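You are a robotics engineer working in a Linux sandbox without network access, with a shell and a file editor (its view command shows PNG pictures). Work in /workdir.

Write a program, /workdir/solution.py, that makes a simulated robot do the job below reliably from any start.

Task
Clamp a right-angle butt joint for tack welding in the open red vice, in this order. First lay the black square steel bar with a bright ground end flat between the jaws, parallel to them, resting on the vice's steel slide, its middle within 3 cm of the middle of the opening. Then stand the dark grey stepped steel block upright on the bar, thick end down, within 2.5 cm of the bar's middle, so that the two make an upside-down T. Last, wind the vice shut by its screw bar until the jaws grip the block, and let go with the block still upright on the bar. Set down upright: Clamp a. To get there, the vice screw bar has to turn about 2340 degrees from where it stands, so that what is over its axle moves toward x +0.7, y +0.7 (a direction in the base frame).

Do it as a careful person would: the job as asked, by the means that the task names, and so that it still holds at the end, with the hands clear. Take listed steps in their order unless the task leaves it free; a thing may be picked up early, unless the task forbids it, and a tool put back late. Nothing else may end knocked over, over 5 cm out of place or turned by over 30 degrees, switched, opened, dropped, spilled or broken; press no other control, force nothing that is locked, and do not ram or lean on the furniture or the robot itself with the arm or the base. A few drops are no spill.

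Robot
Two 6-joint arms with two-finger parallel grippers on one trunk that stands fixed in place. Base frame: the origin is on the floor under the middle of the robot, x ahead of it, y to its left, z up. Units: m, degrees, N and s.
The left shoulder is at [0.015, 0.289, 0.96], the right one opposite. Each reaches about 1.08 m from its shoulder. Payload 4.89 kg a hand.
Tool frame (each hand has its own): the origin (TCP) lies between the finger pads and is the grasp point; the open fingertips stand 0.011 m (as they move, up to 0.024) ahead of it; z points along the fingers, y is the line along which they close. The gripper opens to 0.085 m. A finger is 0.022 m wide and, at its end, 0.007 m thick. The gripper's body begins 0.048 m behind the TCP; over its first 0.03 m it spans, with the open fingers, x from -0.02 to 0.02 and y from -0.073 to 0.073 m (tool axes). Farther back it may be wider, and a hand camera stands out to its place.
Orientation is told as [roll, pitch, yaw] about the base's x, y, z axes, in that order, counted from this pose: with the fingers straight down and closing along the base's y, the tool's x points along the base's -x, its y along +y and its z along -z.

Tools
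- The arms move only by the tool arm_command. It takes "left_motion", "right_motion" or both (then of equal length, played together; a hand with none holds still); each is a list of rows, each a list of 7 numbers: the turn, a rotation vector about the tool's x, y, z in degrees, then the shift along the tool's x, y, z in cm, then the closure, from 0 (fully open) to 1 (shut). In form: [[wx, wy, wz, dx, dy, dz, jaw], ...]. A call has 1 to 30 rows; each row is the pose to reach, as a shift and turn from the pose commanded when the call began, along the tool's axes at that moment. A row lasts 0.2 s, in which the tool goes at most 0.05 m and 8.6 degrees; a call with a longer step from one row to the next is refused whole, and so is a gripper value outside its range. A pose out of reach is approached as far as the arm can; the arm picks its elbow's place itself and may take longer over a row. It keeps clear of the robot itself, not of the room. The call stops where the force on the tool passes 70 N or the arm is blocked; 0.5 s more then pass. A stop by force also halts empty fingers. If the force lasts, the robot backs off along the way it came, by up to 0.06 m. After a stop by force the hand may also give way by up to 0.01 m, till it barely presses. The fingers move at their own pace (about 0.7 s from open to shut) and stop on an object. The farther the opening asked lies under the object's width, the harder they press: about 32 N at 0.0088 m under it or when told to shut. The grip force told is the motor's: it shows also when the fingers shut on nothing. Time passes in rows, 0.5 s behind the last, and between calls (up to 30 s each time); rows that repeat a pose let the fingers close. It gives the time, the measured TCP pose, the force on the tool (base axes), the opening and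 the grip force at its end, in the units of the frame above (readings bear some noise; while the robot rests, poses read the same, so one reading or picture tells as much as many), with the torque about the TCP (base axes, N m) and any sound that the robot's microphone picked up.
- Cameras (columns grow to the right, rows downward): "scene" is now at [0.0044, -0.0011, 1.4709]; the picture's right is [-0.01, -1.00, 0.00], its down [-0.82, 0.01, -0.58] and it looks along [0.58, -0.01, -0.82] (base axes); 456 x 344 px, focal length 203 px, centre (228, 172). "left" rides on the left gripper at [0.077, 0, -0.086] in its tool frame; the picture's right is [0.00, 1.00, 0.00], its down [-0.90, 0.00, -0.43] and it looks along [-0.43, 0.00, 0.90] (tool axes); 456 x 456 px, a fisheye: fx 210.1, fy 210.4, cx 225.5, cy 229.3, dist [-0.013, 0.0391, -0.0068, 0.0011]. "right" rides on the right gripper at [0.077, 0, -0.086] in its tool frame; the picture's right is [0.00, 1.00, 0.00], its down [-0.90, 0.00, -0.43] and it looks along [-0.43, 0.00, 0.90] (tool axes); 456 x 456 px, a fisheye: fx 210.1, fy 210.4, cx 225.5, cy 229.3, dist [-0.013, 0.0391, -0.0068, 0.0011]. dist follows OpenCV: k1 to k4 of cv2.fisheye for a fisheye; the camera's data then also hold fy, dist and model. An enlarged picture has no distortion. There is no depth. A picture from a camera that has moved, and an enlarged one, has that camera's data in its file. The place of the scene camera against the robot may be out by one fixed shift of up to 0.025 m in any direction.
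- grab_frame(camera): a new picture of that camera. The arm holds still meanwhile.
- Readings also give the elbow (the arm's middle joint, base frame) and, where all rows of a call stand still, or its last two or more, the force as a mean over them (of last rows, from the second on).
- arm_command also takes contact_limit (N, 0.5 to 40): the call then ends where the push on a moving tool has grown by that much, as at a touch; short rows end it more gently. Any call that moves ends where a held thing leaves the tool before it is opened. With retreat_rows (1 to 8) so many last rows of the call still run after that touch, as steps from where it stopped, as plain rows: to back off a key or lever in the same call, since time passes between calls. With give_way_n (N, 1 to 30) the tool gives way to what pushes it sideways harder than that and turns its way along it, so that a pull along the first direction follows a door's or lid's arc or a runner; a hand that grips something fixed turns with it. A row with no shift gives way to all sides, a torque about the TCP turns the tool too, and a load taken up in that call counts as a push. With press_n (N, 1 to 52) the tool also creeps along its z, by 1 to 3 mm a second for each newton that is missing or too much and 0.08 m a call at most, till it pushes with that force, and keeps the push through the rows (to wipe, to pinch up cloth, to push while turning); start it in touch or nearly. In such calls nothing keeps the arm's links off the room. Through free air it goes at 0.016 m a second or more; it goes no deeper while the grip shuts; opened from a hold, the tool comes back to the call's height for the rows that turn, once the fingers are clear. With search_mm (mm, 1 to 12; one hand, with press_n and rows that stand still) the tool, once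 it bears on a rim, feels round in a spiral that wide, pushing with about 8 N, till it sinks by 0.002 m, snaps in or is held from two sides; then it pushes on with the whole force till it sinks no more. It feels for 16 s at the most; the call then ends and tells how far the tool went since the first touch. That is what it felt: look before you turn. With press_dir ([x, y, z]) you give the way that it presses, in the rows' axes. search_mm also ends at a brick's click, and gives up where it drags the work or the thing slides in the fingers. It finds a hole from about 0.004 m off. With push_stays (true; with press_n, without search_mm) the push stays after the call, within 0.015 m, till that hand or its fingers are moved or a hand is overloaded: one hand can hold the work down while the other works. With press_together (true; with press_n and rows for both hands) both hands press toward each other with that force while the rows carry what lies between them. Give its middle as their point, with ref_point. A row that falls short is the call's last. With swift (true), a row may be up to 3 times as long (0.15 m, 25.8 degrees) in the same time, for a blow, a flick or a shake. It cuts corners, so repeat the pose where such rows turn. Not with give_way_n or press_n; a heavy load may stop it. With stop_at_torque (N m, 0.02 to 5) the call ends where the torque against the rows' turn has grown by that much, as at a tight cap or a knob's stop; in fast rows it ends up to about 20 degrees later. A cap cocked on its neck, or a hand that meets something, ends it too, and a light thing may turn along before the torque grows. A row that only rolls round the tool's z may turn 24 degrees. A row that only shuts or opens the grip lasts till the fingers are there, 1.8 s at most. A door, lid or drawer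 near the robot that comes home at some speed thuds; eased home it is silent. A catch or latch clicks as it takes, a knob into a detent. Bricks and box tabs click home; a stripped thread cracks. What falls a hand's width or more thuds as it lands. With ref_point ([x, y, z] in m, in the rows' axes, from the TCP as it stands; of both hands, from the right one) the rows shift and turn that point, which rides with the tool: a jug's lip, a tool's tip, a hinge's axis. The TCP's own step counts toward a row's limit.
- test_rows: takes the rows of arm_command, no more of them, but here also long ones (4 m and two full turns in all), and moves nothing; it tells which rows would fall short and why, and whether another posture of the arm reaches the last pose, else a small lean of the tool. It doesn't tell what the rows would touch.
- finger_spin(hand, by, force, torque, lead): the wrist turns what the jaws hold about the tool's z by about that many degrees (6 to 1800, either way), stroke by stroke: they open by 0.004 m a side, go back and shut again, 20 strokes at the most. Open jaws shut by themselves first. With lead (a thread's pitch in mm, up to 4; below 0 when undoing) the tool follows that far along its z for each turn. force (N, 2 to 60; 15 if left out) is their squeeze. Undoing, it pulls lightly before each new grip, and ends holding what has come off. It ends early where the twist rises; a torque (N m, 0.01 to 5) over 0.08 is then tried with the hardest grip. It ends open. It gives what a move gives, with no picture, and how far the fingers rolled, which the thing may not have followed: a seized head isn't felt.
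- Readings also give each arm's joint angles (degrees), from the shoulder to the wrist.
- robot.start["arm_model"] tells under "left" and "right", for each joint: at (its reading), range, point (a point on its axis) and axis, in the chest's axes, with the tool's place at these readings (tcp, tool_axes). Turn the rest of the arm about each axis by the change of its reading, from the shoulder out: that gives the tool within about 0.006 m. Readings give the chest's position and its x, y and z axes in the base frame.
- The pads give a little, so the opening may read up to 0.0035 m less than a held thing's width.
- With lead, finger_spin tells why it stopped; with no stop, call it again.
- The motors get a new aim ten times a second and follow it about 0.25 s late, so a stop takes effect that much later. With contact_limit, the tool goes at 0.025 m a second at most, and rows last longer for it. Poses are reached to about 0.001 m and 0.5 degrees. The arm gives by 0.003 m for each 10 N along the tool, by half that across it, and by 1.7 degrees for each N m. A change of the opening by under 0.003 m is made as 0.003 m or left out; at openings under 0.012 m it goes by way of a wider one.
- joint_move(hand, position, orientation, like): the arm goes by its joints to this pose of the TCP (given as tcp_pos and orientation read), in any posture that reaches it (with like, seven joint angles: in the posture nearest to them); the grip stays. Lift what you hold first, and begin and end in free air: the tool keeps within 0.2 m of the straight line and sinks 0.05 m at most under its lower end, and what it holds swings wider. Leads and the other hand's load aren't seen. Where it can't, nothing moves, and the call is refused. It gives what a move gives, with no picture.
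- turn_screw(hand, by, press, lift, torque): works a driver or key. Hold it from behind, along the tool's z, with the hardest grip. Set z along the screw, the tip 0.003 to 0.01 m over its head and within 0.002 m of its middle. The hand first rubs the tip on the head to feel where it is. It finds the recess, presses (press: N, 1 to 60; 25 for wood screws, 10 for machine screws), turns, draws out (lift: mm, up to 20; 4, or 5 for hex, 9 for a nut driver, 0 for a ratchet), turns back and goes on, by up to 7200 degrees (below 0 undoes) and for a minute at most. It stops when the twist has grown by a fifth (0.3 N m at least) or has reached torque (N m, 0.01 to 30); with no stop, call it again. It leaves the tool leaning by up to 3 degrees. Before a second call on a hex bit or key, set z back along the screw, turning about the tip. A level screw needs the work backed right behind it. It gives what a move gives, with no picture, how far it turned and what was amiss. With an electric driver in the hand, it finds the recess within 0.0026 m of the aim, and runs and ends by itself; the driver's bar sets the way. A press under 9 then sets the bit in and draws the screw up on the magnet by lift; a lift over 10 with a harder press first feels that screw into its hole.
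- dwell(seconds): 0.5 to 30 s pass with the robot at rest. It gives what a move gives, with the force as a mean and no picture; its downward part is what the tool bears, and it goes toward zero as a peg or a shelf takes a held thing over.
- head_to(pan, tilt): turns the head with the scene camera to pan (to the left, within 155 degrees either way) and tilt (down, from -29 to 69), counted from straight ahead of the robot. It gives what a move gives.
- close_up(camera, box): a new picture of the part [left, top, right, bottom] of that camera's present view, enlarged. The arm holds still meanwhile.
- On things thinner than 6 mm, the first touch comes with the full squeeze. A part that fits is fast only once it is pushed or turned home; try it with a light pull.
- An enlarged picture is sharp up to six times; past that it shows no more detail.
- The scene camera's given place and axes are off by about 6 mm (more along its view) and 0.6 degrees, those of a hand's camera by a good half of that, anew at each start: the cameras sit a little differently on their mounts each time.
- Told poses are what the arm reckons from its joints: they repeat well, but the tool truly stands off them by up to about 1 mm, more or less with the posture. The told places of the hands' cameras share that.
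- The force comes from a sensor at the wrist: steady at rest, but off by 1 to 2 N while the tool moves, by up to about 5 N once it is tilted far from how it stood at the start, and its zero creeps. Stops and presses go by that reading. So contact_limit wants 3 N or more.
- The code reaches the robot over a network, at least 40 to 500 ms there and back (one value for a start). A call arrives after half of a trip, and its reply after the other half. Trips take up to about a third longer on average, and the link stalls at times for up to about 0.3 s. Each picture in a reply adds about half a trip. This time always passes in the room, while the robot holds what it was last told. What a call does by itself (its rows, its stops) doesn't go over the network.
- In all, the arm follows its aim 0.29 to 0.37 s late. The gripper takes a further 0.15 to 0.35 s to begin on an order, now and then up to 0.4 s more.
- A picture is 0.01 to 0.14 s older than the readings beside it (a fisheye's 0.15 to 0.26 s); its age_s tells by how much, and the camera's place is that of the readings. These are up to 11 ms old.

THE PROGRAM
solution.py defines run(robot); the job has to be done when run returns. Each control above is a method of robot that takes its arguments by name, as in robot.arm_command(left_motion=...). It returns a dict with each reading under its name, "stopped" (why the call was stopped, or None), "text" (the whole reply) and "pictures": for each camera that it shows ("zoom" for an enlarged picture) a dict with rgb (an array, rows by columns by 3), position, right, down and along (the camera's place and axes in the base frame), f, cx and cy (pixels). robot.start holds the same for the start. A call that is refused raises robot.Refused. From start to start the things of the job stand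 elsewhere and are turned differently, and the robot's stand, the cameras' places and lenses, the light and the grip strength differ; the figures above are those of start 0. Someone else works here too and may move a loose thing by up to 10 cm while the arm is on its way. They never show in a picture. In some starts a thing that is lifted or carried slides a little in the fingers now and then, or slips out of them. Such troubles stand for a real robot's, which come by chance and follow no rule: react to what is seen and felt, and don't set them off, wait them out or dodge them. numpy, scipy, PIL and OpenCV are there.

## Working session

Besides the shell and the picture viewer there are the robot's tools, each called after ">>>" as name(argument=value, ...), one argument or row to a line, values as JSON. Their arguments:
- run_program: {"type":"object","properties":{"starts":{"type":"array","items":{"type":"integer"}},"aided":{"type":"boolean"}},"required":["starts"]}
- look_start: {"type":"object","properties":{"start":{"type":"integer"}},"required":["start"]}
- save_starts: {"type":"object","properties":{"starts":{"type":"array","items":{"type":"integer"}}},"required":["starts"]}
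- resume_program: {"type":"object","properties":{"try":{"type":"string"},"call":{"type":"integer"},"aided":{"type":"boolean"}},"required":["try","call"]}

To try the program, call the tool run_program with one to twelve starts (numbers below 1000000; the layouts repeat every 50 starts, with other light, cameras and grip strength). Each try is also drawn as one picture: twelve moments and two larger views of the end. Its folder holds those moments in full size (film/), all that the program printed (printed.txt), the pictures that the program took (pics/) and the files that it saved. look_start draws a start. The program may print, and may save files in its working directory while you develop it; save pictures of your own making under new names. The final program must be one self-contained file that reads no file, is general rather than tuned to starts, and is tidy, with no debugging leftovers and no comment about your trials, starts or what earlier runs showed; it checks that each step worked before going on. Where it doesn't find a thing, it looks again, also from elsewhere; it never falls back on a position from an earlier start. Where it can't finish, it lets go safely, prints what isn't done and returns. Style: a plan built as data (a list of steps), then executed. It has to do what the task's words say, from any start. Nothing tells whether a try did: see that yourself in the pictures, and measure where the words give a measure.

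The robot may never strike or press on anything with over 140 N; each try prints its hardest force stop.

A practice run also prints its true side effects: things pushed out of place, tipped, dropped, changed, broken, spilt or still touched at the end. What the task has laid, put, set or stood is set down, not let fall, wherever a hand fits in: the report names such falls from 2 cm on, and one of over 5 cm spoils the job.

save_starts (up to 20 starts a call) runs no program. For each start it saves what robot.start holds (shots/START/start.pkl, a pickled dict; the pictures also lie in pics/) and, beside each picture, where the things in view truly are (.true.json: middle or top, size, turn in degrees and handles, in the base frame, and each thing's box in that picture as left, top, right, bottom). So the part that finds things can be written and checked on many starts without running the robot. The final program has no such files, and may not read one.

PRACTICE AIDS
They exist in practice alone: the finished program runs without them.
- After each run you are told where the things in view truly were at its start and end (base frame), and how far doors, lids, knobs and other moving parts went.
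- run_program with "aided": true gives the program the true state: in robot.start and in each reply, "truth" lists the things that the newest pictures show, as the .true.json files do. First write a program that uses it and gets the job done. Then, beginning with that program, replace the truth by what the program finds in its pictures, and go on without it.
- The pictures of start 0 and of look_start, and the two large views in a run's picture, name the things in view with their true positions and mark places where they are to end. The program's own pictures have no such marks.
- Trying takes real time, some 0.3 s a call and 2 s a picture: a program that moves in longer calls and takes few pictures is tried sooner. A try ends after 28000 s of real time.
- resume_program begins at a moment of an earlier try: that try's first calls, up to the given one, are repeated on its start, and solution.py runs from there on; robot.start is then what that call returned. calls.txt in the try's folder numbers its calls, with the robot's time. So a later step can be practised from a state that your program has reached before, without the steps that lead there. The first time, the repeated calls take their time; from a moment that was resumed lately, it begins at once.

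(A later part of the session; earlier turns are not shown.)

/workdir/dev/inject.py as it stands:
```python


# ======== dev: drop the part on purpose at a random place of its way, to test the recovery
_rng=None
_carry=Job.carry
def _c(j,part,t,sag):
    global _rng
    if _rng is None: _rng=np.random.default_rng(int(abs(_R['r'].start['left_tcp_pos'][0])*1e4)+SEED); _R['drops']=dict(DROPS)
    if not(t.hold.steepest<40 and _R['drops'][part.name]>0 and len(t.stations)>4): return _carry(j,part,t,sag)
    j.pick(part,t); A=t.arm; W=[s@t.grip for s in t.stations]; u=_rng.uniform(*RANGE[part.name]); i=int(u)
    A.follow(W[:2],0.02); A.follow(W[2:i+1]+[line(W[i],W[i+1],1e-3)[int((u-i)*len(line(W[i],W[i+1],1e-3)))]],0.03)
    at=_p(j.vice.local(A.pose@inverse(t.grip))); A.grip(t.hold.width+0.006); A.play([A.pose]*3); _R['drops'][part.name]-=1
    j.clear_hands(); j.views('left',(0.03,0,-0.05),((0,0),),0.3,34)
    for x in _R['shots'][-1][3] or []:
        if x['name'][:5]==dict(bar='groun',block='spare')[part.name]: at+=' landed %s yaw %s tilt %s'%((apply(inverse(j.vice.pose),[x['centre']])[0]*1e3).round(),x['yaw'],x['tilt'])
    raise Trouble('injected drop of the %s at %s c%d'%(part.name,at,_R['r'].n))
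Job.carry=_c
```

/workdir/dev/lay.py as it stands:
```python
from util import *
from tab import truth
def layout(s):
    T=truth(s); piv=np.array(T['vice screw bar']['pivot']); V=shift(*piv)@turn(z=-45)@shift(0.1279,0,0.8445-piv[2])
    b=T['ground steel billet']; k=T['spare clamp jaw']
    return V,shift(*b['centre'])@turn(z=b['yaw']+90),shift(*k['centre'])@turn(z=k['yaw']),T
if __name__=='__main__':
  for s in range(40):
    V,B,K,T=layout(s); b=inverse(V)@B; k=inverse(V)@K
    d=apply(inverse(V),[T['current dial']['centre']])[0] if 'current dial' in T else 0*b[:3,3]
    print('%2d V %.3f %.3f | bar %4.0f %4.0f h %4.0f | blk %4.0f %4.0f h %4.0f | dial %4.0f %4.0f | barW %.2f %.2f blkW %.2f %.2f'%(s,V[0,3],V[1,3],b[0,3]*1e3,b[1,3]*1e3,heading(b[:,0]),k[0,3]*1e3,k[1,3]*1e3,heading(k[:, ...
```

```bash
cd /workdir; cat src/p5_plan*; cat dev/build.sh; cat dev/hooks.py; ls dev runs
```

```text
# --------------------------------------------------------------------------- planning how to move a part

LOW_CARRY, DRAG = 0.03, 0.005  # a load's height over the bench, when lifted and when dragged
SAG = {"bar": 0.012, "block": 0.045}  # how far a part may slide down in the fingers and still be held
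ROOMY = 0.012  # clearance beyond this counts for no more
LEANS = (0, 8, -8, 16, -16, 25, -25, 35, -35, 45, -45, 53, -53, 60, -60)

# A hold's frame lies in the part, with y along the line of closing. The fingertips go past its origin by depth,
# opened by slack more than the width. They may lean about that line up to steepest, and are tilted across it.
# With a firm hold on the bar, the knuckles meet the jaws' tops while the bar is still a little short of the slide.
Hold = namedtuple("Hold", "frame width depth steepest cost slack tilt drags short", defaults=(0.016, 0, False, 0))
FIRM_HOLD = Hold(np.eye(4), 0.033, 2.5 * MM, 8, 0, 0.007, short=7 * MM)
TIP_HOLD = Hold(np.eye(4), 0.033, -4.5 * MM, 8, 50, 0.007)
VICE_HOLDS = {
    "bar": [FIRM_HOLD, TIP_HOLD],
    "block": [Hold(shift(z=-9 * MM), 0.036, depth * MM, 35, cost) for depth, cost in ((0, 0), (-7, 10))]}
BENCH_HOLDS = {
    "bar": [Hold(turn(x=roll) @ shift(x * MM), 0.033, depth * MM, 60, abs(x) + 2 * abs(tilt) - depth,
                 tilt=tilt, drags=x != 0)
            for roll in (0, 90) for x in (0, -18, 18, -34, 34) for depth, tilt in ((6, 0), (-5, 0), (3, 14), (3, -14))]
    + [TIP_HOLD._replace(steepest=60, cost=20)],
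    "block": [Hold(shift(z=-9 * MM) @ turn(z=yaw), width, depth * MM, 60, cost)
              for yaw, width, depth, cost in ((0, 0.036, 3, 0), (0, 0.036, -7, 25), (90, 0.0305, 3, 5))]}

# A grip is the tool's pose in the part's frame; the stations are the part's poses on its way, the goal last.
Transfer = namedtuple("Transfer", "cost arm hold grip stations")


def tip_reach(opening):
    """How far the fingertips stand ahead of the TCP."""
    return 0.0242 - 0.0132 * (opening / OPEN) ** 3


@lru_cache
def hand_spheres(opening):
    """Spheres (x, y, z, radius) in the tool frame that cover the gripper and its camera."""
    half, tip = opening / 2 / MM, tip_reach(opening) / MM
    finger = ((4, 5, 5), (7, 17, 7), (7, 26, 7), (7, 35, 7), (23, 53, 9))
    side = [(x, half + out, tip - back, radius) for x in (-6, 6) for out, back, radius in finger]
    side += [(0, half + 26, tip - 75, 17), (0, 52, tip - 100, 19), (80, 30, -108, 22), (80, 10, -108, 22)]
    body = [(0, 0, -back, 40) for back in (90, 130, 170)]
    return MM * np.array(side + [(x, -y, z, radius) for x, y, z, radius in side] + body)


def lean_of(poses):
    return np.degrees(np.arccos(np.clip(-poses[..., 2, 2], -1, 1)))


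def at_height(pose, height):
    return shift(z=height - pose[2, 3]) @ pose


def approach(grasp):
    """The tool's poses on its way in to a grasp: above it, then the two from which it looks at the part."""
    far, near = grasp @ shift(z=-0.1), grasp @ shift(z=-0.05)
    return [shift(-0.06, 0, 0.1) @ far, far, near]


class Planner:
    """Chooses arm, grip and way for a part, within the arms' reach and clear of all that was surveyed."""

    def __init__(self, arms, survey, part, failed_grasps):
        self.arms, self.vice, self.part, self.failed_grasps = arms, survey.vice, part, failed_grasps
        self.pose, self.obstacles = survey.poses[part.name], survey.obstacles(but=part)
        self.bench = self.vice.pose[2, 3] + BENCH_Z
        self.high = max(self.vice.pose[2, 3] + part.half[2] + SAG[part.name] + 0.01, self.pose[2, 3] + LOW_CARRY)
        self.in_gap = self.vice.in_gap(self.pose)

    def clearance(self, arm, angles, spheres):
        """How far the spheres in the tool frame (a load's first), the forearm and the wrist keep from obstacles."""
        tool, joints, _ = arm.linkage.forward(angles)
        forearm = np.linspace(joints[:, 2], joints[:, 3], 5, axis=1)
        middles = np.concatenate([apply(tool, spheres[..., :3]), forearm, joints[:, 4:]], axis=1)
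        radii = np.pad(spheres[..., 3], ((0, 0), (0, 7)), constant_values=0.068)
        gaps = self.obstacles.query(middles, distance_upper_bound=0.11)[0] - radii
        lowest = (middles[..., 2] - radii)[:, -len(hand_spheres(OPEN)) - 7:].min(axis=1)
        return np.where(lowest > self.bench + 2 * MM, gaps.min(axis=1), -1)

    def room(self, arm, routes):
        """What each route, a list of (tool pose, spheres, margin), leaves to spare; negative if it fails.

        A leg that begins inside its margin need only come no closer than it begins.
        """
        room, angles = np.full(len(routes), ROOMY), np.tile(arm.angles, (len(routes), 1))
        here = split(np.tile(arm.pose, (len(routes), 1, 1)))
        for legs in zip(*routes):
            goals, spheres, margins = map(np.array, zip(*legs))
            margins = np.minimum(margins, np.maximum(self.clearance(arm, angles, spheres) - 2 * MM, -0.008))
            way = split(goals) - here
            steps = int(max(np.linalg.norm(way[:, :3], axis=1).max() / 0.025, np.abs(way[:, 3:]).max() / 0.2)) + 1
            for _ in range(steps):
                here, live = here + way / steps, room >= 0
                if live.any():
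                    angles[live], met = arm.linkage.solve(join(here[live]), angles[live])
                    spare = self.clearance(arm, angles[live], spheres[live]) - margins[live]
                    room[live] = np.where(met, np.minimum(room[live], spare), -1)
        return room

    def way_in(self, hold, grip):
        """The legs to the grasp: with open fingers to the last look, and from there with narrowed ones."""
        grasp, margin = self.pose @ grip, -1.5 * MM if self.in_gap else MM
        return [*zip(approach(grasp), [hand_spheres(OPEN)] * 3, (0.02, 0.01, 0.003)),
                (grasp, hand_spheres(hold.width + hold.slack), margin)]

    def way_on(self, hold, grip, stations):
        """The legs from lift-off to the goal; the last millimetres are left to the sense of touch."""
        axis = np.eye(3)[self.part.half.argmax()] * (self.part.half.max() - 0.013)
        load = np.column_stack([apply(inverse(grip), np.linspace(-axis, axis, 5)), np.full(5, 0.021)])
        spheres = np.vstack([load, hand_spheres(hold.width)])
        margins = [0.0] + [0.012] * (len(stations) - 2) + [-0.012]
        return [(station @ grip, spheres, margin) for station, margin in zip(stations, margins)]

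    def grips(self, holds):
        """The (cost, arm, hold, grip) with which a hand can take the part."""
        grips, found = [], []
        for hold in holds:
            frame = self.pose @ hold.frame
            for closing, lean in product((frame[:3, 1], -frame[:3, 1]), LEANS):
                slope = np.degrees(np.arcsin(np.clip(closing[2], -1, 1)))
                if abs(slope) < 50 and abs(lean) <= hold.steepest:
                    across = shift(*frame[:3, 3]) @ turn(z=heading(closing) - 90) @ turn(x=slope + hold.tilt)
                    grasp = across @ hand_pose((0, 0, 0), 0, lean) @ shift(z=hold.depth - tip_reach(hold.width))
                    if not any(np.allclose(grasp, failed, atol=[0.3, 0.3, 0.3, 0.01]) for failed in self.failed_grasps):
                        grips.append((hold, inverse(self.pose) @ grasp))
        for arm in self.arms:
            rooms = self.room(arm, [self.way_in(*grip) for grip in grips])
            found += [(hold.cost + lean_of(self.pose @ grip) - 3 * room / MM, arm, hold, grip)
                      for (hold, grip), room in zip(grips, rooms) if room >= 0]
        return sorted(found, key=lambda entry: entry[0])

    def choose(self, holds, ways):
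        """The cheapest transfer that is clear, or None. The ways are the (cost, stations) to pick from."""
        options, (way_costs, stations) = [], zip(*ways)
        for cost, arm, hold, grip in self.grips(holds):
            places = np.array([way[-1] for way in stations]) @ grip
            rolls = split(places)[:, 6] - split((self.pose @ grip)[None])[0, 6]
            costs = cost + np.array(way_costs) + 0.5 * lean_of(places) + 4 * np.abs(rolls)
            fit = lean_of(places) < hold.steepest + 3
            options += [Transfer(costs[i], arm, hold, grip, stations[i]) for i in np.argsort(costs) if fit[i]][:40]
        options = sorted(options[:1600], key=lambda option: option.cost)
        for first in range(0, len(options), 100):
            passed = []
            for arm in self.arms:
                batch = [option for option in options[first:first + 100] if option.arm is arm]
                routes = [self.way_in(*option[2:4]) + self.way_on(*option[2:]) for option in batch]
                passed += [entry for entry, room in zip(zip(batch, routes), self.room(arm, routes)) if room >= 0]
            for option, route in sorted(passed, key=lambda entry: entry[0].cost)[:10]:
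                if option.arm.reaches([pose for pose, *_ in route]):
                    return option
        return None

    def free_spots(self, radius):
        """Places on the bench, away from its edge, with so much room around and in reach from straight above."""
        grid = lattice(np.arange(0.09, 0.3, 0.03), np.arange(0, 0.5, 0.03), [BENCH_Z])
        spots = apply(self.vice.pose, grid.reshape(-1, 3))
        reach = np.min([np.linalg.norm((spots - arm.linkage.points[0])[:, :2], axis=1) for arm in self.arms], axis=0)
        return spots[(self.obstacles.query(spots + (0, 0, 0.02))[0] > radius) & (reach < 0.86)]

    def into_vice(self, goals):
        """A transfer that keeps a bearing surface close under the part, in case it should slip.

        It goes low over the bench, rises beside the vice and comes to the gap along the vice's middle.
        """
        low = self.pose[2, 3] + LOW_CARRY

        def stations(via, goal):
            anvil = make_pose(self.vice.at(0.05)[:3, 3], goal[:3, :3])
            return [at_height(self.pose, low), at_height(via, low),
                    *(at_height(pose, self.high) for pose in (via, anvil, goal)), goal]

        if self.in_gap:
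            ways = [(cost, [at_height(self.pose, height), at_height(goal, height), goal])
                    for cost, height in ((0, max(low, goals[0][2, 3] + 0.02)), (30, self.high)) for goal in goals]
        else:
            spots = self.free_spots(0.065)
            costs = (100 * np.linalg.norm((spots - goals[0][:3, 3])[:, :2], axis=1)
                     + 40 * np.linalg.norm((spots - self.pose[:3, 3])[:, :2], axis=1))
            ways = [(70, stations(self.pose, goal)) for goal in goals]
            ways += [(costs[i], stations(make_pose(spots[i], goal[:3, :3]), goal))
                     for i in np.argsort(costs)[:16:2] for goal in goals]
        return self.choose(VICE_HOLDS[self.part.name], ways)

    def aside(self, rest):
        """A transfer to a free place on the bench, where the part is set down in that rest.

        A part that is to lie on its side is best laid with its top toward the robot, ready to be stood up.
        """
        spots, keeps_rest = self.free_spots(0.085), rest[2, :3] @ self.pose[2, :3] > 0.99
        lengths = np.linalg.norm((spots - self.pose[:3, 3])[:, :2], axis=1)
        nearest = [spots[i] for i in np.argsort(lengths) if lengths[i] > 0.05 or not keeps_rest]
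        goals = [shift(*spot) @ turn(z=heading(self.pose[:3, 1]) + yaw) @ resting(self.part, rest)
                 for spot in nearest[:30:3] for yaw in range(0, 360, 45)]
        level = max(self.pose[2, 3], self.bench + resting(self.part, rest)[2, 3])
        way_out = [self.pose] + [make_pose(self.vice.at(0.05)[:3, 3], self.pose[:3, :3])] * self.in_gap

        def ways(height):
            return [(50 * np.linalg.norm((goal - self.pose)[:2, 3]) + 40 * goal[0, 2],
                     [*(at_height(pose, height) for pose in (*way_out, goal)), goal]) for goal in goals]

        holds = BENCH_HOLDS[self.part.name]
        attempts = [([hold for hold in holds if not hold.drags], height) for height in (level + LOW_CARRY, self.high)]
        if keeps_rest:
            attempts.insert(1, ([hold for hold in holds if hold.drags], level + DRAG))
        for holds, height in attempts[-1:] if self.in_gap else attempts:
            transfer = goals and self.choose(holds, ways(height))
            if transfer:
                return transfer
        return None
#!/bin/bash
cd /workdir && cat src/p*.py > solution.py && if [ "$1" = dev ]; then cat dev/hooks.py >> solution.py; fi
if [ -n "$2" ]; then echo "$2" >> solution.py; cat dev/inject.py >> solution.py; fi
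python -m py_compile solution.py && rm -rf __pycache__ && wc -l solution.py


# ======== dev hooks
import pickle as _pk
np.set_printoptions(suppress=True,linewidth=200)
_R={}
import builtins as _b
def print(*a):
    with open('log.txt','a') as f: _b.print(*a,file=f)
    if a[0].startswith(('The joint','Not done')) or (a[0].startswith('  ') and '#' not in a[0]): _b.print(*a)
class _Cap(Exception): pass
class _Rec:
    def __init__(s,r): s.r=r; s.start=r.start; s.Refused=r.Refused; s.last=r.start; s.n=0
    def __getattr__(s,n):
        f=getattr(s.r,n)
        def g(**k):
            if s.n>_R.get('cap',1300): raise _Cap()
            r=f(**k); s.n+=1
            if 'time_s' in r: s.last=r
            if n=='arm_command': _R['moves'].append((s.n,{k:v for k,v in r.items() if k not in ('pictures','truth')}))
            if n=='close_up': _R['shots'].append((s.n,k['camera'],r['pictures']['zoom'],r.get('truth')))
            if n=='test_rows' and 'every row is in reach' not in r['text']: print('   #test_rows',r['text'][:160].replace('\n',' '))
            return r
        return g
def _p(pose): return '(%.1f,%.1f,%.1f h%.0f t%.0f)'%(*pose[:3,3]*1e3,heading(pose[:3,0]),np.degrees(np.arccos(np.clip(pose[2,2],-1,1))))
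def _t(): return '   #t%.0f c%d'%(_R['r'].last['time_s'],_R['r'].n)
def _wrap(o,name,after):
    f=getattr(o,name) if o else globals()[name]
    def g(*a,**k):
        r=f(*a,**k); after(r,*a,**k); return r
    setattr(o,name,g) if o else globals().__setitem__(name,g)
_wrap(Job,'inspect',lambda r,j,*a,**k:print(_t(),'inspect gap %.1f'%(j.vice.gap*1e3),{n:_p(p) for n,p in j.in_vice.items()}))
_wrap(Survey,'__init__',lambda r,S,*a:print(_t(),'survey',len(S.pictures),{n:_p(S.vice.local(p)) for n,p in S.poses.items()}))
_cm=Job.check_markings
def _cm2(j,m,b):
    j.markings is None or print(_t(),'likeness %.2f'%likeness(m,j.markings)); _R.setdefault('marks',m); _cm(j,m,b)
Job.check_markings=_cm2
_wrap(Job,'reach_in',lambda r,j,A,h,g:A.opening<h.width+0.004 and print(_t(),'narrowed, short %.1f'%(np.linalg.norm(A.pose[:3,3]-g[:3,3])*1e3)))
_wrap(Job,'lower',lambda r,j,A,p:print(_t(),'lower %.1f'%(r*1e3),A.force,A.width))
_wrap(Job,'pick',lambda r,j,part,t:print(_t(),'picked',part.name,t.arm.width,_R['r'].last[t.arm.side+'_finger_force']))
_wrap(None,'fit_vice',lambda r,pics,v,m,re:m and (print(_t(),'vice',len(pics),_p(r[0].pose),'gap %.1f sup %.2f'%(r[0].gap*1e3,r[2])),_R.update(cal=(r[0].pose,r[0].gap,r[1]))))
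def _fp(r,pics,part,pose,back,reaches=None,loose=False):
    import sys
    f=sys._getframe(2).f_code.co_name
    if f=='pick' or (loose and f=='find_in_vice'): print(_t(),f,part.name,'d',((r[0]-pose)[:3,3]*1e3).round(1),'sup %.2f'%r[1])
_wrap(None,'fit_part',_fp)
_wrap(None,'bare_share',lambda r,*a:print(_t(),'bare %.3f'%r))
_wrap(Search,'pose',lambda r,S:print(_t(),'stray',len(S.pictures),S.part.name,r is not None and _p(S.vice.local(r))))
def _ch(t,P,*a):
    if not t: return print(_t(),'plan',P.part.name,'none')
    g=P.pose@t.grip; L=P.vice.local
    print(_t(),'plan %s %s h%.0f lean%.0f hold(%.0f,%.0f,%.0f,t%d) via(%.0f,%.0f) hi%.0f goal(%.0f,%.0f) c%.0f'%(P.part.name,t.arm.side,np.degrees(split(L(g)[None])[0,6]),lean_of(g),t.hold.frame[0,3]*1e3,t.hold.width*1e3,t.hold.depth*1e3,t.hold.tilt,*L(t.stations[1])[:2,3]*1e3,(t.stations[-2][2,3]-P.pose[2,3])*1e3,*L(t.stations[-1])[:2,3]*1e3,t.cost))
_wrap(Planner,'choose',_ch)
_play=Arm.play
def _pl(A,poses,**k):
    try: return _play(A,poses,**k)
    except Trouble:
        print(_t(),'STOP at',_p(inverse(_R['cal'][0])@A.pose) if 'cal' in _R else '',A.force,A.width); raise
Arm.play=_pl
_run=run
def run(robot):
    _R.update(r=_Rec(robot),shots=[],moves=[])
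    try: _run(_R['r'])
    except _Cap: print('Not done: dev cap')
    finally:
        print(_t(),'end')
        _pk.dump({'start':{k:v for k,v in _R['r'].start.items()},'cal':_R.get('cal'),'shots':_R['shots'],'moves':_R['moves'],'marks':_R.get('marks')},open('data.pkl','wb'))
dev:
a.txt
b.txt
build.sh
c.txt
clutter.pkl
common.py
dims.pkl
ed.py
explore1.py
explore2.py
explore3.py
explore4.py
explore5.py
gather.py
gather2.py
hooks.py
inject.py
items.pkl
kin.py
lay.py
lg.sh
lib.py
m1.png
m2.png
mont.py
mv.py
pdims.py
reach.py
resume.py
rp.py
show.py
show2.py
show3.py
t1.py
t10.py
t11.py
t12.py
t13.py
t14.py
t15.py
t16.py
t17.py
t18.py
t2.py
t3.py
t4.py
t5.py
t6.py
t7.py
t8.py
t9.py
tab.py
tab2.py
tri.py
util.py
vdims.py
vfit.py

runs:
002_start1
004_start0
005_start0
006_start0
006_start10
006_start18
007_start10
008_start10
009_start14
009_start15
009_start20
009_start21
009_start3
009_start9
010_start0
010_start10
010_start19
010_start22
010_start24
010_start32
010_start35
010_start38
011_start10
011_start3
012_start0
012_start12
012_start14
012_start15
012_start20
012_start22
012_start23
012_start38
013_start1
013_start14
013_start15
013_start16
013_start2
013_start20
013_start38
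013_start5
014_start19
014_start21
014_start33
014_start39
014_start7
014_start9
015_start13
015_start25
015_start26
015_start36
015_start37
015_start4
016_start26
017_start26
018_start25
019_start11
019_start17
019_start18
019_start24
019_start27
019_start28
019_start29
019_start30
019_start31
019_start32
019_start6
019_start8
020_start34
020_start35
020_start50
020_start53
020_start60
020_start62
020_start72
020_start8
021_start72
022_start13
022_start19
022_start21
022_start37
022_start4
022_start9
023_start9
024_start9
025_start100
025_start101
025_start102
025_start103
025_start104
025_start105
025_start106
025_start107
025_start108
025_start109
025_start122
025_start138
026_start109
026_start110
```

```bash
cd /workdir; cat src/p3_vision*
```

```text
# --------------------------------------------------------------------------- pictures

class Picture:
    """An enlarged (distortion-free) picture with its camera."""

    def __init__(self, shot, camera):
        self.camera = camera
        self.rgb = cv2.GaussianBlur(shot["rgb"].astype(np.float32), (0, 0), 0.8)
        self.told = make_pose(shot["position"], np.column_stack([shot["right"], shot["down"], shot["along"]]))
        self.eye = self.told
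        self.focal, self.centre = shot["f"], np.array([shot["cx"], shot["cy"]]) - 0.5

    def project(self, points):
        local = apply(inverse(self.eye), points)
        return self.centre + self.focal * local[..., :2] / np.maximum(local[..., 2:], 1e-3)

    def rays(self, pixels):
        flat = (pixels - self.centre) / self.focal
        rays = np.column_stack([flat, np.ones(len(flat))]) @ self.eye[:3, :3].T
        return rays / np.linalg.norm(rays, axis=1, keepdims=True)

    def shows(self, pixels):
        """Whether pixels lie in the picture and are not covered by the camera's own open fingers."""
        inside = np.all((pixels >= 2) & (pixels <= np.array(self.rgb.shape[1::-1]) - 3), axis=-1)
        if self.camera == "scene":
            return inside
        u, v = np.moveaxis((pixels - self.centre) / self.focal, -1, 0)
        return inside & (v < 0.6) & ((v < 0.12) | (np.abs(u) < 0.27))


def sample(image, pixels):
    """The image's values at pixels given as an array of rows by columns by 2."""
    return cv2.remap(image, pixels.astype(np.float32), None, cv2.INTER_LINEAR, borderMode=cv2.BORDER_REPLICATE)


def first_hits(picture, pixels, bodies):
    """For each pixel, the number of the solid that it shows (-1 for none), that solid's shade and its distance."""
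    rays = picture.rays(pixels)
    runs, shades = [np.full(len(rays), 9.0)], [GREY]
    for solids, pose in bodies:
        origin, local = (inverse(pose) @ picture.eye)[:3, 3], rays @ pose[:3, :3]
        runs += [solid.distances(origin, local) for solid in solids]
        shades += [solid.shade for solid in solids]
    nearest = np.argmin(runs, axis=0)
    return nearest - 1, np.array(shades)[nearest], np.min(runs, axis=0)


def outline(picture, bodies, backdrop):
    """The visible rim points of the bodies where the shade changes.

    Gives for each its body, its place on that body, its pixel, the outward normal in the picture
    and the step in shade from outside to inside.
    """
    found = []
    for number, (index, solid) in enumerate((i, s) for i, body in enumerate(bodies) for s in body.solids):
        pose = bodies[index].pose
        point, along, first, second = np.moveaxis(solid.edges, 1, 0)
        sight = (inverse(pose) @ picture.eye)[:3, 3] - point
        rim = np.sum(first * sight, axis=1) * np.sum(second * sight, axis=1) < 0
        point, along, outward = point[rim], along[rim], (first + second)[rim]
        pixel, ahead, outside = picture.project(apply(pose, [point, point + MM * along, point + MM * outward]))
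        normal = (ahead - pixel) @ [[0, 1], [-1, 0]]
        normal *= (np.sign(np.sum(normal * (outside - pixel), axis=1)) / np.linalg.norm(normal, axis=1))[:, None]
        found.append(np.column_stack([np.full((len(point), 2), (index, number)), point, pixel, normal]))
    found = np.vstack(found)
    found = found[picture.shows(found[:, 5:7])]
    pixel, normal = found[:, 5:7], found[:, 7:9]
    solid, inner, _ = first_hits(picture, pixel - 2 * normal, [*bodies, *backdrop])
    _, outer, _ = first_hits(picture, pixel + 2 * normal, [*bodies, *backdrop])
    keep = (solid == found[:, 1]) & np.any(inner != outer, axis=1)
    return found[keep, 0].astype(int), found[keep, 2:5], pixel[keep], normal[keep], np.sign(inner - outer)[keep]


def find_edges(picture, pixel, normal, step, reach):
    """How far along its normal each rim point finds its edge in the picture; NaN where it finds none."""
    offsets = np.arange(-reach - 2.5, reach + 2.6, 0.5)
    red, green, _ = np.moveaxis(sample(picture.rgb, pixel[:, None] + offsets[:, None] * normal[:, None]), -1, 0)
    by_red = step[:, :1] != 0
    cue = np.where(by_red, step[:, :1] * (red - green), step[:, 1:] * (red + green))
    fall = cue[:, :-4] - cue[:, 4:]
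    level = (red + green)[:, :-4] + (red + green)[:, 4:] + 20
    offsets, rows = offsets[2:-2], np.arange(len(pixel))
    peak = (fall[:, 1:-1] >= fall[:, :-2]) & (fall[:, 1:-1] > fall[:, 2:])
    merit = peak * (fall / level)[:, 1:-1] * np.exp(-0.5 * (offsets[1:-1] / reach) ** 2)
    best = merit.argmax(axis=1) + 1
    before, at, after = fall[rows, best - 1], fall[rows, best], fall[rows, best + 1]
    offset = offsets[best] + 0.25 * (before - after) / np.minimum(before - 2 * at + after, -1e-6)
    return np.where(merit.max(axis=1) > 0.04, offset, np.nan)


def track(pictures, model, guess, spread, backdrop, reaches):
    """Fit a model's parameters so that its outline lies on the edges in the pictures.

    model(parameters) gives the bodies, and may move the pictures' eyes. The search for edges
    narrows through the reaches (mm). Gives the parameters and the share of the outline found.
    """
    guess, spread = np.array(guess, float), np.array(spread, float)
    values = guess.copy()
    for reach in reaches:
        bodies, matches, sought = model(values), [], 0
        for picture in pictures:
            owner, point, pixel, normal, step = outline(picture, bodies, backdrop)
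            if len(owner):
                scale = MM * picture.focal / np.linalg.norm(bodies[0].pose[:3, 3] - picture.eye[:3, 3])
                offset = find_edges(picture, pixel, normal, step, max(2, round(reach * scale)))
                hit = np.isfinite(offset)
                edge = pixel[hit] + offset[hit, None] * normal[hit]
                matches.append((picture, owner[hit], point[hit], edge, normal[hit] / max(scale, 1.0)))
                sought += len(owner)
        if not matches:
            return guess, 0.0

        def misfit(values):
            poses = np.array([body.pose for body in model(values)])
            return np.concatenate([
                np.sum((picture.project(apply(poses[owner], point[:, None])[:, 0]) - edge) * normal, axis=1)
                for picture, owner, point, edge, normal in matches])

        for _ in range(3):
            error = misfit(values)
            slopes = np.column_stack([(misfit(values + nudge) - error) / 0.01 for nudge in np.diag(0.01 * spread)])
            weighed = slopes.T * 0.2 / (1 + (error / (0.3 * reach)) ** 2)
            values = values - spread * np.linalg.solve(weighed @ slopes + np.eye(len(values)),
                                                       weighed @ error + (values - guess) / spread)
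    return values, np.sum(np.exp(-0.5 * (misfit(values) / 1.2) ** 2)) / sought


def silhouette(picture, bodies):
    mask = np.zeros(picture.rgb.shape[:2], np.uint8)
    for solids, pose in bodies:
        for solid in solids:
            corners = np.clip(picture.project(apply(pose, solid.corners)), -5000, 5000)
            cv2.fillConvexPoly(mask, cv2.convexHull(corners.round().astype(np.int32)), 1)
    return mask


def middle_of(mask):
    return np.argwhere(mask).mean(axis=0)[::-1]


def meet_level(picture, pixel, height):
    """Where a pixel's ray meets a level plane."""
    ray, eye = picture.rays(np.array([pixel]))[0], picture.eye[:3, 3]
    return eye + ray * (height - eye[2]) / min(ray[2], -0.1)


# --------------------------------------------------------------------------- finding the vice

def red_mask(picture):
    red, green, blue = np.moveaxis(picture.rgb, -1, 0)
    return ((red > 1.6 * green + 8) & (red > 1.5 * blue + 8) & (green < 1.5 * blue + 8)).astype(np.uint8)


def red_patch(picture, distance):
    """The mask of the largest group of red pixels, if it can be the vice seen from about that distance."""
    mask = red_mask(picture)
    scale = picture.focal / distance
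    groups, count = ndimage.label(cv2.dilate(mask, np.ones((int(0.07 * scale),) * 2, np.uint8)))
    areas = np.bincount(groups[mask > 0], minlength=count + 1)
    return (groups == areas.argmax()) & (mask > 0) if areas.max() > (0.06 * scale) ** 2 else None


def rough_vice(picture, mask, middle):
    """The vice's pose from its red patch in a picture from above, given about where the middle of its red is."""
    fits = []
    for yaw in range(0, 360, 5):
        vice = Vice(shift(*middle) @ turn(z=yaw) @ shift(z=0.05), 0.06)
        for _ in range(2):
            drawn = silhouette(picture, [Body([s for s in solids if s.shade == RED], pose)
                                         for solids, pose in vice.jaws()]) > 0
            if drawn.any():
                there, here = (meet_level(picture, middle_of(m), middle[2]) for m in (mask, drawn))
                vice = Vice(shift(*(there - here)) @ vice.pose, vice.gap)
        fits.append((np.sum(drawn & mask) / np.sum(drawn | mask), yaw, vice))
    tries = [fit_vice([picture], vice, {}, (20, 20, 12, 12, 8, 5, 3)) for *_, vice in sorted(fits)[-4:]]
    return max(tries, key=lambda result: result[2])


def fit_vice(pictures, vice, mounts, reaches):
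    """Refine the vice's pose and gap, and with them how the named cameras sit on their mounts."""
    def unpack(values):
        moved = {camera: shift(*row[:3]) @ turn(*row[3:]) for camera, row in zip(mounts, values[5:].reshape(-1, 6))}
        return Vice(vice.at(*values[:3]) @ turn(z=values[3]), values[4]), moved

    def model(values):
        found, moved = unpack(values)
        for picture in pictures:
            if picture.camera in moved:
                picture.eye = picture.told @ moved[picture.camera]
        return found.jaws()

    values, support = track(pictures, model, [0, 0, 0, 0, vice.gap] + [0] * 6 * len(mounts),
                            [0.02, 0.02, 0.02, 5, 0.02] + ([3 * MM] * 3 + [0.3] * 3) * len(mounts), [], reaches)
    return *unpack(values), support


# --------------------------------------------------------------------------- finding the parts

def fit_part(pictures, part, pose, backdrop, reaches=(12, 6, 3, 2), loose=False):
    """Refine a part's pose on the level that it rests on or, if loose, in all directions."""
    def moved(values):
        x, y, yaw, z, roll, pitch = np.pad(values, (0, 6 - len(values)))
        return shift(*pose[:3, 3] + (x, y, z)) @ turn(roll, pitch, yaw) @ make_pose((0, 0, 0), pose[:3, :3])

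    spread = [0.015, 0.015, 10, 3 * MM, 3, 3][:6 if loose else 3]
    values, support = track(pictures, lambda values: [Body(part.solids, moved(values))],
                            np.zeros(len(spread)), spread, backdrop, reaches)
    return moved(values), support


def bar_markings(picture, pose):
    """The spots of scale on the bar's top side, as an even picture of that side."""
    points = apply(pose, lattice(np.arange(-44, 31, 0.5), np.arange(-12, 12.1, 0.5), [16])[:, :, 0] * MM)
    patch = np.log(sample(picture.rgb, picture.project(points))[..., 0] + 5)
    return ndimage.gaussian_filter(patch, 2.5) - ndimage.gaussian_filter(patch, (20, 2.5))


def likeness(first, second):
    """How alike two markings are, from -1 to 1, allowing for a small shift between them."""
    return cv2.matchTemplate(first, second[6:-6, 4:-4], cv2.TM_CCOEFF_NORMED).max()


def bench_mask(picture, vice):
    """Where a picture shows the bare bench, whose colour is taken from around the vice."""
    red, green, blue = np.moveaxis(cv2.GaussianBlur(picture.rgb, (0, 0), 0.8), -1, 0)
    light = (red + green) / 2
    tan, plain = light - blue, red - green < 0.3 * light
    spots = lattice(np.arange(0, 0.3, 0.01), np.arange(-0.1, 0.6, 0.01), [BENCH_Z]).reshape(-1, 3)
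    pixels = picture.project(apply(vice.pose, spots))
    probe = tuple(pixels[picture.shows(pixels)].round().astype(int).T[::-1])
    if not plain[probe].any():
        return np.zeros(plain.shape, np.uint8)
    usual_light, usual_tan = (np.percentile(image[probe][plain[probe]], 60) for image in (light, tan))
    mask = plain & (light > 0.4 * usual_light) & (tan > 0.42 * usual_tan) & (tan / usual_tan < 2 * light / usual_light)
    return large_patches(ndimage.binary_opening(mask, np.ones((3, 3))), 600).astype(np.uint8)


def bare_share(picture, body, vice):
    """How much of a body's place in a picture shows the bench instead; bright steel is left out, as it mirrors it."""
    mirrors = silhouette(picture, [Body([solid for solid in body.solids if solid.shade == BRIGHT], body.pose)])
    place = cv2.erode(silhouette(picture, [body]) & ~mirrors, np.ones((13, 13), np.uint8))
    return np.sum(bench_mask(picture, vice) & place) / max(place.sum(), 1)


def large_patches(mask, area):
    patches, _ = ndimage.label(mask)
    return mask & (np.bincount(patches.ravel())[patches] > area)


class Search:
    """A search for a part in any attitude on, in or against the vice, where it hides bench or red paint."""

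    CELL, CORNER = 4 * MM, np.array([-0.12, -0.17, BENCH_Z - 0.01])

    def __init__(self, pictures, part, vice, known):
        self.pictures, self.part, self.vice, self.backdrop = pictures, part, vice, vice.with_bench() + known
        self.maps = [self.compare(picture) for picture in pictures]
        self.cells = self.CORNER + self.CELL * lattice(np.arange(80), np.arange(86), np.arange(60))
        votes = [self.votes(picture, *maps) for picture, maps in zip(pictures, self.maps)]
        taken = [holds(solids, apply(inverse(vice.local(pose)), self.cells)) for solids, pose in self.backdrop]
        self.filled = np.where(np.any(taken, axis=0) | (np.min(votes, axis=0) < 0), -3.0, np.sum(votes, axis=0))

    def compare(self, picture):
        """Each pixel's vote (-1 where bench or paint shows, 1 where it should) and its distance to the backdrop."""
        size = picture.rgb.shape[:2]
        pixels = lattice(*map(np.arange, size))[..., ::-1].reshape(-1, 2)
        _, shade, depth = first_hits(picture, pixels, self.backdrop)
        expected = np.all(shade == RED, axis=1) | np.all(shade == BRIGHT, axis=1)
        bare = (bench_mask(picture, self.vice) | red_mask(picture)).ravel()
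        return (np.where(bare, -1, expected) * picture.shows(pixels)).reshape(size), depth.reshape(size)

    def votes(self, picture, vote, depth):
        """A picture's votes for the cells that lie before the backdrop."""
        points = apply(self.vice.pose, self.cells)
        pixels = np.clip(picture.project(points).round().astype(int), 0, np.array(vote.shape[::-1]) - 1)
        column, row = np.moveaxis(pixels, -1, 0)
        return vote[row, column] * (np.linalg.norm(points - picture.eye[:3, 3], axis=-1) < depth[row, column] - 2 * MM)

    def guesses(self):
        """Poses that start at random and climb, by random steps, to where they lie in filled space."""
        random, probes = np.random.default_rng(0), fill(Body(self.part.solids, np.eye(4)), 10 * MM)
        seeds = self.cells[ndimage.uniform_filter(self.filled, 5) > 1]
        if not len(seeds):
            return []

        def merits(poses):
            places = (apply(poses, probes) - self.CORNER) / self.CELL
            return ndimage.map_coordinates(self.filled, places.T, order=1, cval=-3).mean(axis=0)

        poses = np.tile(np.eye(4), (400, 1, 1))
        poses[:, :3, 3] = random.choice(seeds, len(poses))
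        for spread in np.geomspace(1, 0.04, 100):
            moved = poses.copy()
            moved[:, :3, 3] += random.normal(0, 0.015 * spread, (len(poses), 3))
            moved[:, :3, :3] @= Rotation.from_rotvec(random.normal(0, spread, (len(poses), 3))).as_matrix()
            poses = np.where((merits(moved) > merits(poses))[:, None, None], moved, poses)
        return sorted(self.vice.pose @ poses[np.argsort(merits(poses))[100:]], key=self.explained)[-57::4]

    def explained(self, pose):
        """The sum of the votes that the part would cover in this pose."""
        total, body = 0, Body(self.part.solids, pose)
        for picture, (vote, depth) in zip(self.pictures, self.maps):
            row, column = np.nonzero(silhouette(picture, [body]))
            *_, distance = first_hits(picture, np.column_stack([column, row]), [body])
            total += vote[row, column] @ (distance < depth[row, column])
        return total

    def pose(self):
        """The part's pose, or None if it is not seen. Each guess is also tried levelled, and turned over."""
        half_turn = turn(*180 * np.eye(3)[self.part.half.argmax()])
        guesses = [pose for guess in self.guesses() for pose in (guess, guess @ half_turn)]
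        fits = [fit_part(self.pictures, self.part, pose, self.backdrop, (10, 6, 4, 3, 2), loose=True)
                for pose in (*guesses, *map(levelled, guesses))]
        fits = [(support * self.explained(pose), pose) for pose, support in fits if support > 0.55]
        if not fits:
            return None
        _, best = max(fits, key=lambda fit: fit[0])
        pose, _ = fit_part(self.pictures, self.part, best, self.backdrop, (4, 3, 2), loose=True)
        rolls = range(0, 360, 90) if self.part is BAR else [0]
        return max((pose @ turn(x=roll) for roll in rolls), key=lambda rolled: rolled[2, 2])


class Survey:
    """What stands on the bench. Space counts as free where a camera sees the bench through it."""

    CELL = 4 * MM
    LOW = np.arange(4, 101, 8) * MM
    HIGH = np.arange(115, 191, 15) * MM

    def __init__(self, pictures, vice, known):
        self.pictures, self.vice = pictures, vice
        self.xs, self.ys = np.arange(-0.04, 0.52, self.CELL), np.arange(-0.2, 0.68, self.CELL)
        self.masks = [bench_mask(picture, vice) for picture in pictures]
        bare = ndimage.binary_opening(~self.carve(self.masks, [0.0])[..., 0], np.ones((3, 3)))
        self.on_bench = (self.xs[:, None] > BENCH_EDGE_X) & (self.ys > self.ys[bare.any(axis=0)].min())
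        self.poses = known | self.find([part for part in (BAR, BLOCK) if part.name not in known])
        self.clutter = self.find_clutter()

    def cells(self, heights):
        return lattice(self.xs, self.ys, BENCH_Z + np.array(heights))

    def carve(self, masks, heights):
        """For the cells at these heights over the bench, whether they may be filled."""
        points = apply(self.vice.pose, self.cells(heights).reshape(len(self.xs), -1, 3))
        free = [cv2.remap(mask, picture.project(points).astype(np.float32), None, cv2.INTER_NEAREST)
                for picture, mask in zip(self.pictures, masks)]
        return ~np.any(free, axis=0).reshape(len(self.xs), len(self.ys), -1)

    def guesses(self, part, rest, layers):
        """Poses in one rest where the filled cells have the part's shape, with free space around."""
        span = np.arange(-17, 18) * self.CELL
        stencil, yaws, scores = lattice(span, span, self.LOW).reshape(-1, 3), range(0, 360, 15), []
        for yaw in yaws:
            points = apply(inverse(turn(z=yaw) @ resting(part, rest)), stencil)
            inside = holds(part.solids, points)
            around = holds(part.solids, points, 14 * MM) & ~holds(part.solids, points, 3 * MM)
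            weights = (inside / inside.sum() - around / around.sum()).reshape(len(span), len(span), -1)
            scores.append(sum(cv2.filter2D(layer, -1, kernel)
                              for layer, kernel in zip(layers, np.moveaxis(weights, 2, 0)) if kernel.any()))
        scores = np.array(scores)
        peaks = np.argwhere((scores == ndimage.maximum_filter(scores, (3, 15, 15), mode="wrap")) & (scores > 0.45))
        return [self.vice.at(self.xs[i], self.ys[j], BENCH_Z) @ turn(z=yaws[k]) @ resting(part, rest)
                for k, i, j in sorted(peaks, key=lambda peak: -scores[tuple(peak)])[:8]]

    def find(self, parts):
        """The poses of those of the parts that are seen on the bench, by name."""
        filled = self.carve(self.masks, self.LOW) & self.on_bench[..., None]
        filled &= ~holds(FIXED_JAW, self.cells(self.LOW), 2 * MM)
        layers = [np.ascontiguousarray(layer, np.float32) for layer in np.moveaxis(filled, 2, 0)]
        fits = [(*fit_part(self.pictures, part, pose, self.vice.with_bench(), (8, 4, 2)), part)
                for part in parts for rest in part.rests for pose in self.guesses(part, rest, layers)]
        poses = {}
        for pose, support, part in sorted(fits, key=lambda fit: -fit[1]):
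            taken = any(np.linalg.norm(pose[:2, 3] - other[:2, 3]) < 0.025 for other in poses.values())
            if support > 0.6 and part.name not in poses and not taken:
                poses[part.name] = fit_part(self.pictures, part, pose, self.vice.with_bench(), (4, 2))[0]
        return poses

    def parts(self, but):
        return [part for part in (BAR, BLOCK) if part.name in self.poses and part is not but]

    def bodies(self, but=None):
        return [Body(part.solids, self.poses[part.name]) for part in self.parts(but)]

    def find_clutter(self):
        """Points for all else on the bench: tall things with room for their knobs, and the footprints of low ones."""
        known = [*self.vice.jaws(), *self.bodies()]
        masks = [mask | cv2.dilate(silhouette(picture, known), np.ones((9, 9), np.uint8))
                 for picture, mask in zip(self.pictures, self.masks)]
        filled = self.carve(masks, [*self.LOW, *self.HIGH])
        low = large_patches(filled[..., 0] & ndimage.binary_erosion(self.on_bench, iterations=3), 40)
        tall = ndimage.binary_dilation(low & filled.all(axis=2), iterations=4)
        points = [self.cells([0.0, 0.02, 0.04])[low], self.cells(np.arange(0, 0.33, 8 * MM))[tall]]
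        return apply(self.vice.pose, np.vstack([cloud.reshape(-1, 3) for cloud in points]))

    def obstacles(self, but):
        """A tree of points on everything that a hand or a load has to keep clear of."""
        sweep = Body(SCREW_BAR_SWEEP, self.vice.at(-self.vice.gap))
        bounds = [Body([box(GREY, -x, x, y, -z, z)], self.poses[part.name])
                  for part in self.parts(but) for x, y, z in [part.half / MM]]
        return cKDTree(np.vstack([self.clutter, *map(fill, [*self.vice.jaws(), sweep, *bounds])]))
```

```bash
cd /workdir; cat runs/026_start109/log.txt | tail -32; echo; cat runs/026_start110/log.txt | tail -22; cat dev/inject.py; cat dev/lg.sh; cat dev/t6.py
```

```text
find the vice
measure the vice and the cameras
   #t64 c51 vice 10 (557.8,-91.3,845.2 h-45 t0) gap 71.6 sup 0.86
lay the bar on the slide
   #t88 c68 survey 4 {'block': '(25.6,289.4,-81.0 h156 t0)', 'bar': '(90.1,134.0,-108.0 h90 t0)'}
   #t99 c70 plan bar left h90 lean0 hold(0,33,2,t0) via(90,150) hi146 goal(-36,0) c-16
   #t114 c74 pick bar d [0.  0.5 0. ] sup 0.98
   #t114 c74 bare 0.000
   #t117 c77 pick bar d [-0.2 -0.2  0. ] sup 0.97
   #t117 c77 bare 0.000
   #t126 c83 bare 0.000
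   #t126 c83 picked bar 0.0333 38.5
   #t137 c88 lower 0.6 [ 0.1  1.2 -5.3] 0.0333
  ease None [0.1, 0.4, -7.2] 0.0333 37.6 [array([-36.1,  -0.1, -38.2])]
  ease 3 [-0.2, 0.5, -7.1] 0.0326 12.3 [array([-36.1,  -0.1, -38.2])]
  ease 2 [-0.4, 0.5, -4.9] 0.0326 4.9 [array([-36.1,  -0.1, -47.2])]
  ease 1.5 [0.0, 0.8, 0.3] 0.0326 4.4 [array([-36.1,  -0.1, -47.2])]
Not done: dev cap
   #t168 c113 end

find the vice
measure the vice and the cameras
   #t60 c51 vice 10 (523.2,-126.8,845.4 h-45 t0) gap 71.6 sup 0.81
lay the bar on the slide
   #t83 c68 survey 4 {'bar': '(206.4,133.3,-108.0 h90 t0)', 'block': '(23.3,163.6,-81.0 h-119 t0)'}
   #t94 c70 plan bar right h-90 lean0 hold(0,33,2,t0) via(120,150) hi146 goal(-36,-0) c-11
   #t110 c74 pick bar d [-0.5 -0.5  0. ] sup 0.95
   #t110 c74 bare 0.000
   #t112 c77 pick bar d [0.3 0.1 0. ] sup 0.94
   #t112 c77 bare 0.000
   #t120 c83 bare 0.000
   #t120 c83 picked bar 0.0328 27.9
   #t131 c88 lower 0.9 [-0.6  0.1 -5.7] 0.0328
  ease None [0.2, 0.5, -7.5] 0.0328 27.9 [array([-35.4,  -0.3, -40.4])]
  ease 3 [0.2, 0.4, -7.2] 0.0328 12.0 [array([-35.4,  -0.3, -40.4])]
  ease 2 [0.4, 0.3, -7.9] 0.0328 9.3 [array([-36.1,   0.5, -40.4])]
  ease 1.5 [0.1, 0.0, -7.0] 0.0328 5.7 [array([-36.1,   0.5, -46.4])]
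  ease 1 [1.4, 1.4, -0.4] 0.0328 3.3 [array([-36.1,   0.5, -47.4])]
Not done: dev cap
   #t164 c113 end


# ======== dev: drop the part on purpose at a random place of its way, to test the recovery
_rng=None
_carry=Job.carry
def _c(j,part,t,sag):
    global _rng
    if _rng is None: _rng=np.random.default_rng(int(abs(_R['r'].start['left_tcp_pos'][0])*1e4)+SEED); _R['drops']=dict(DROPS)
    if not(t.hold.steepest<40 and _R['drops'][part.name]>0 and len(t.stations)>4): return _carry(j,part,t,sag)
    j.pick(part,t); A=t.arm; W=[s@t.grip for s in t.stations]; u=_rng.uniform(*RANGE[part.name]); i=int(u)
    A.follow(W[:2],0.02); A.follow(W[2:i+1]+[line(W[i],W[i+1],1e-3)[int((u-i)*len(line(W[i],W[i+1],1e-3)))]],0.03)
    at=_p(j.vice.local(A.pose@inverse(t.grip))); A.grip(t.hold.width+0.006); A.play([A.pose]*3); _R['drops'][part.name]-=1
    j.clear_hands(); j.views('left',(0.03,0,-0.05),((0,0),),0.3,34)
    for x in _R['shots'][-1][3] or []:
        if x['name'][:5]==dict(bar='groun',block='spare')[part.name]: at+=' landed %s yaw %s tilt %s'%((apply(inverse(j.vice.pose),[x['centre']])[0]*1e3).round(),x['yaw'],x['tilt'])
    raise Trouble('injected drop of the %s at %s c%d'%(part.name,at,_R['r'].n))
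Job.carry=_c
#!/bin/bash
for r in "$@"; do echo "== $r"; grep -v -e find_in_vice -e '^find the' -e '^measure' -e '^turn a bar' -e '^lay the' -e '^stand the' -e '^draw the' -e '^wind the' -e test_rows -e 'bare 0.0[0-4]' -e 'sup 0.9' -e 'inspect gap 7.*{}' -e 'plan .* none' /workdir/runs/$r/log.txt | sed -e 's/^ *#//' -e 's/; the commanded pose.*//' | cut -c1-140; done
from util import *
from lay import layout
C=pickle.load(open('clutter.pkl','rb'))
class FR:
    def __init__(s,st): s.start=st
    def test_rows(s,**k): return {'text':'every row is in reach'}
def setup(s):
    V,B,K,T=layout(s); st=pickle.load(open(f'/workdir/shots/{s}/start.pkl','rb'))
    arms=[Arm(FR(st),side) for side in('left','right')]
    for A,y in zip(arms,(0.52,-0.52)):
        q=A.angles[None]
        for p in line(A.pose,hand_pose((0.38,y,1.13),0),0.04): q,ok=A.linkage.solve(p[None],q)
        A.pose,A.angles=p,q[0]
    S=Survey.__new__(Survey); S.vice=Vice(V,0.0715); S.poses={'bar':B,'block':K}; S.clutter=apply(V,C)
    return arms,S
def desc(t,S,part):
    g=S.poses[part.name]@t.grip; L=S.vice.local; sp=split(L(g)[None])[0]
    return '%s h%.0f lean%.0f hold(%.0f,%.0f,%.0f,t%d) via(%.0f,%.0f) hi%.0f goal(%.0f,%.0f) c%.0f'%(t.arm.side[0],np.degrees(sp[6]),lean_of(g),t.hold.frame[0,3]*1e3,t.hold.width*1e3,t.hold.depth*1e3,t.hold.tilt,*L(t.stations[1])[:2,3]*1e3,(t.stations[2][2,3]-t.stations[1][2,3])*1e3,*L(t.stations[-1])[:2,3]*1e3,t.cost)
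def goals(S,part):
    v=S.vice
    if part is BAR: return [v.at(-v.gap/2,0,SLIDE_Z+BAR.half[2])@turn(z=y) for y in(90,-90)]
    return [v.at(-v.gap+0.021,0,SLIDE_Z+0.033+BLOCK.half[2])@turn(z=y) for y in(0,180)]
def solve(arms,S,tag):
    t0=time.time(); o=tag
    for part in(BAR,BLOCK):
        if part.name not in S.poses: continue
        for k in range(4):
            P=Planner(arms,S,part,[]); t=P.into_vice(goals(S,part))
            if t: o+=' | %s: '%part.name+desc(t,S,part); del S.poses[part.name]; break
            t=P.aside(np.eye(4)); q=part
            if not t and part is BAR and 'block' in S.poses: q=BLOCK; t=Planner(arms,S,q,[]).aside(np.eye(4))
            if not t: o+=' | %s STUCK'%part.name; del S.poses[part.name]; break
            o+=' | ASIDE %s: '%q.name+desc(t,S,q); S.poses[q.name]=t.stations[-1]
    print(o,'%.0fs'%(time.time()-t0),flush=True)
if __name__=='__main__':
    for s in map(int,sys.argv[1:]): solve(*setup(s),str(s))
```

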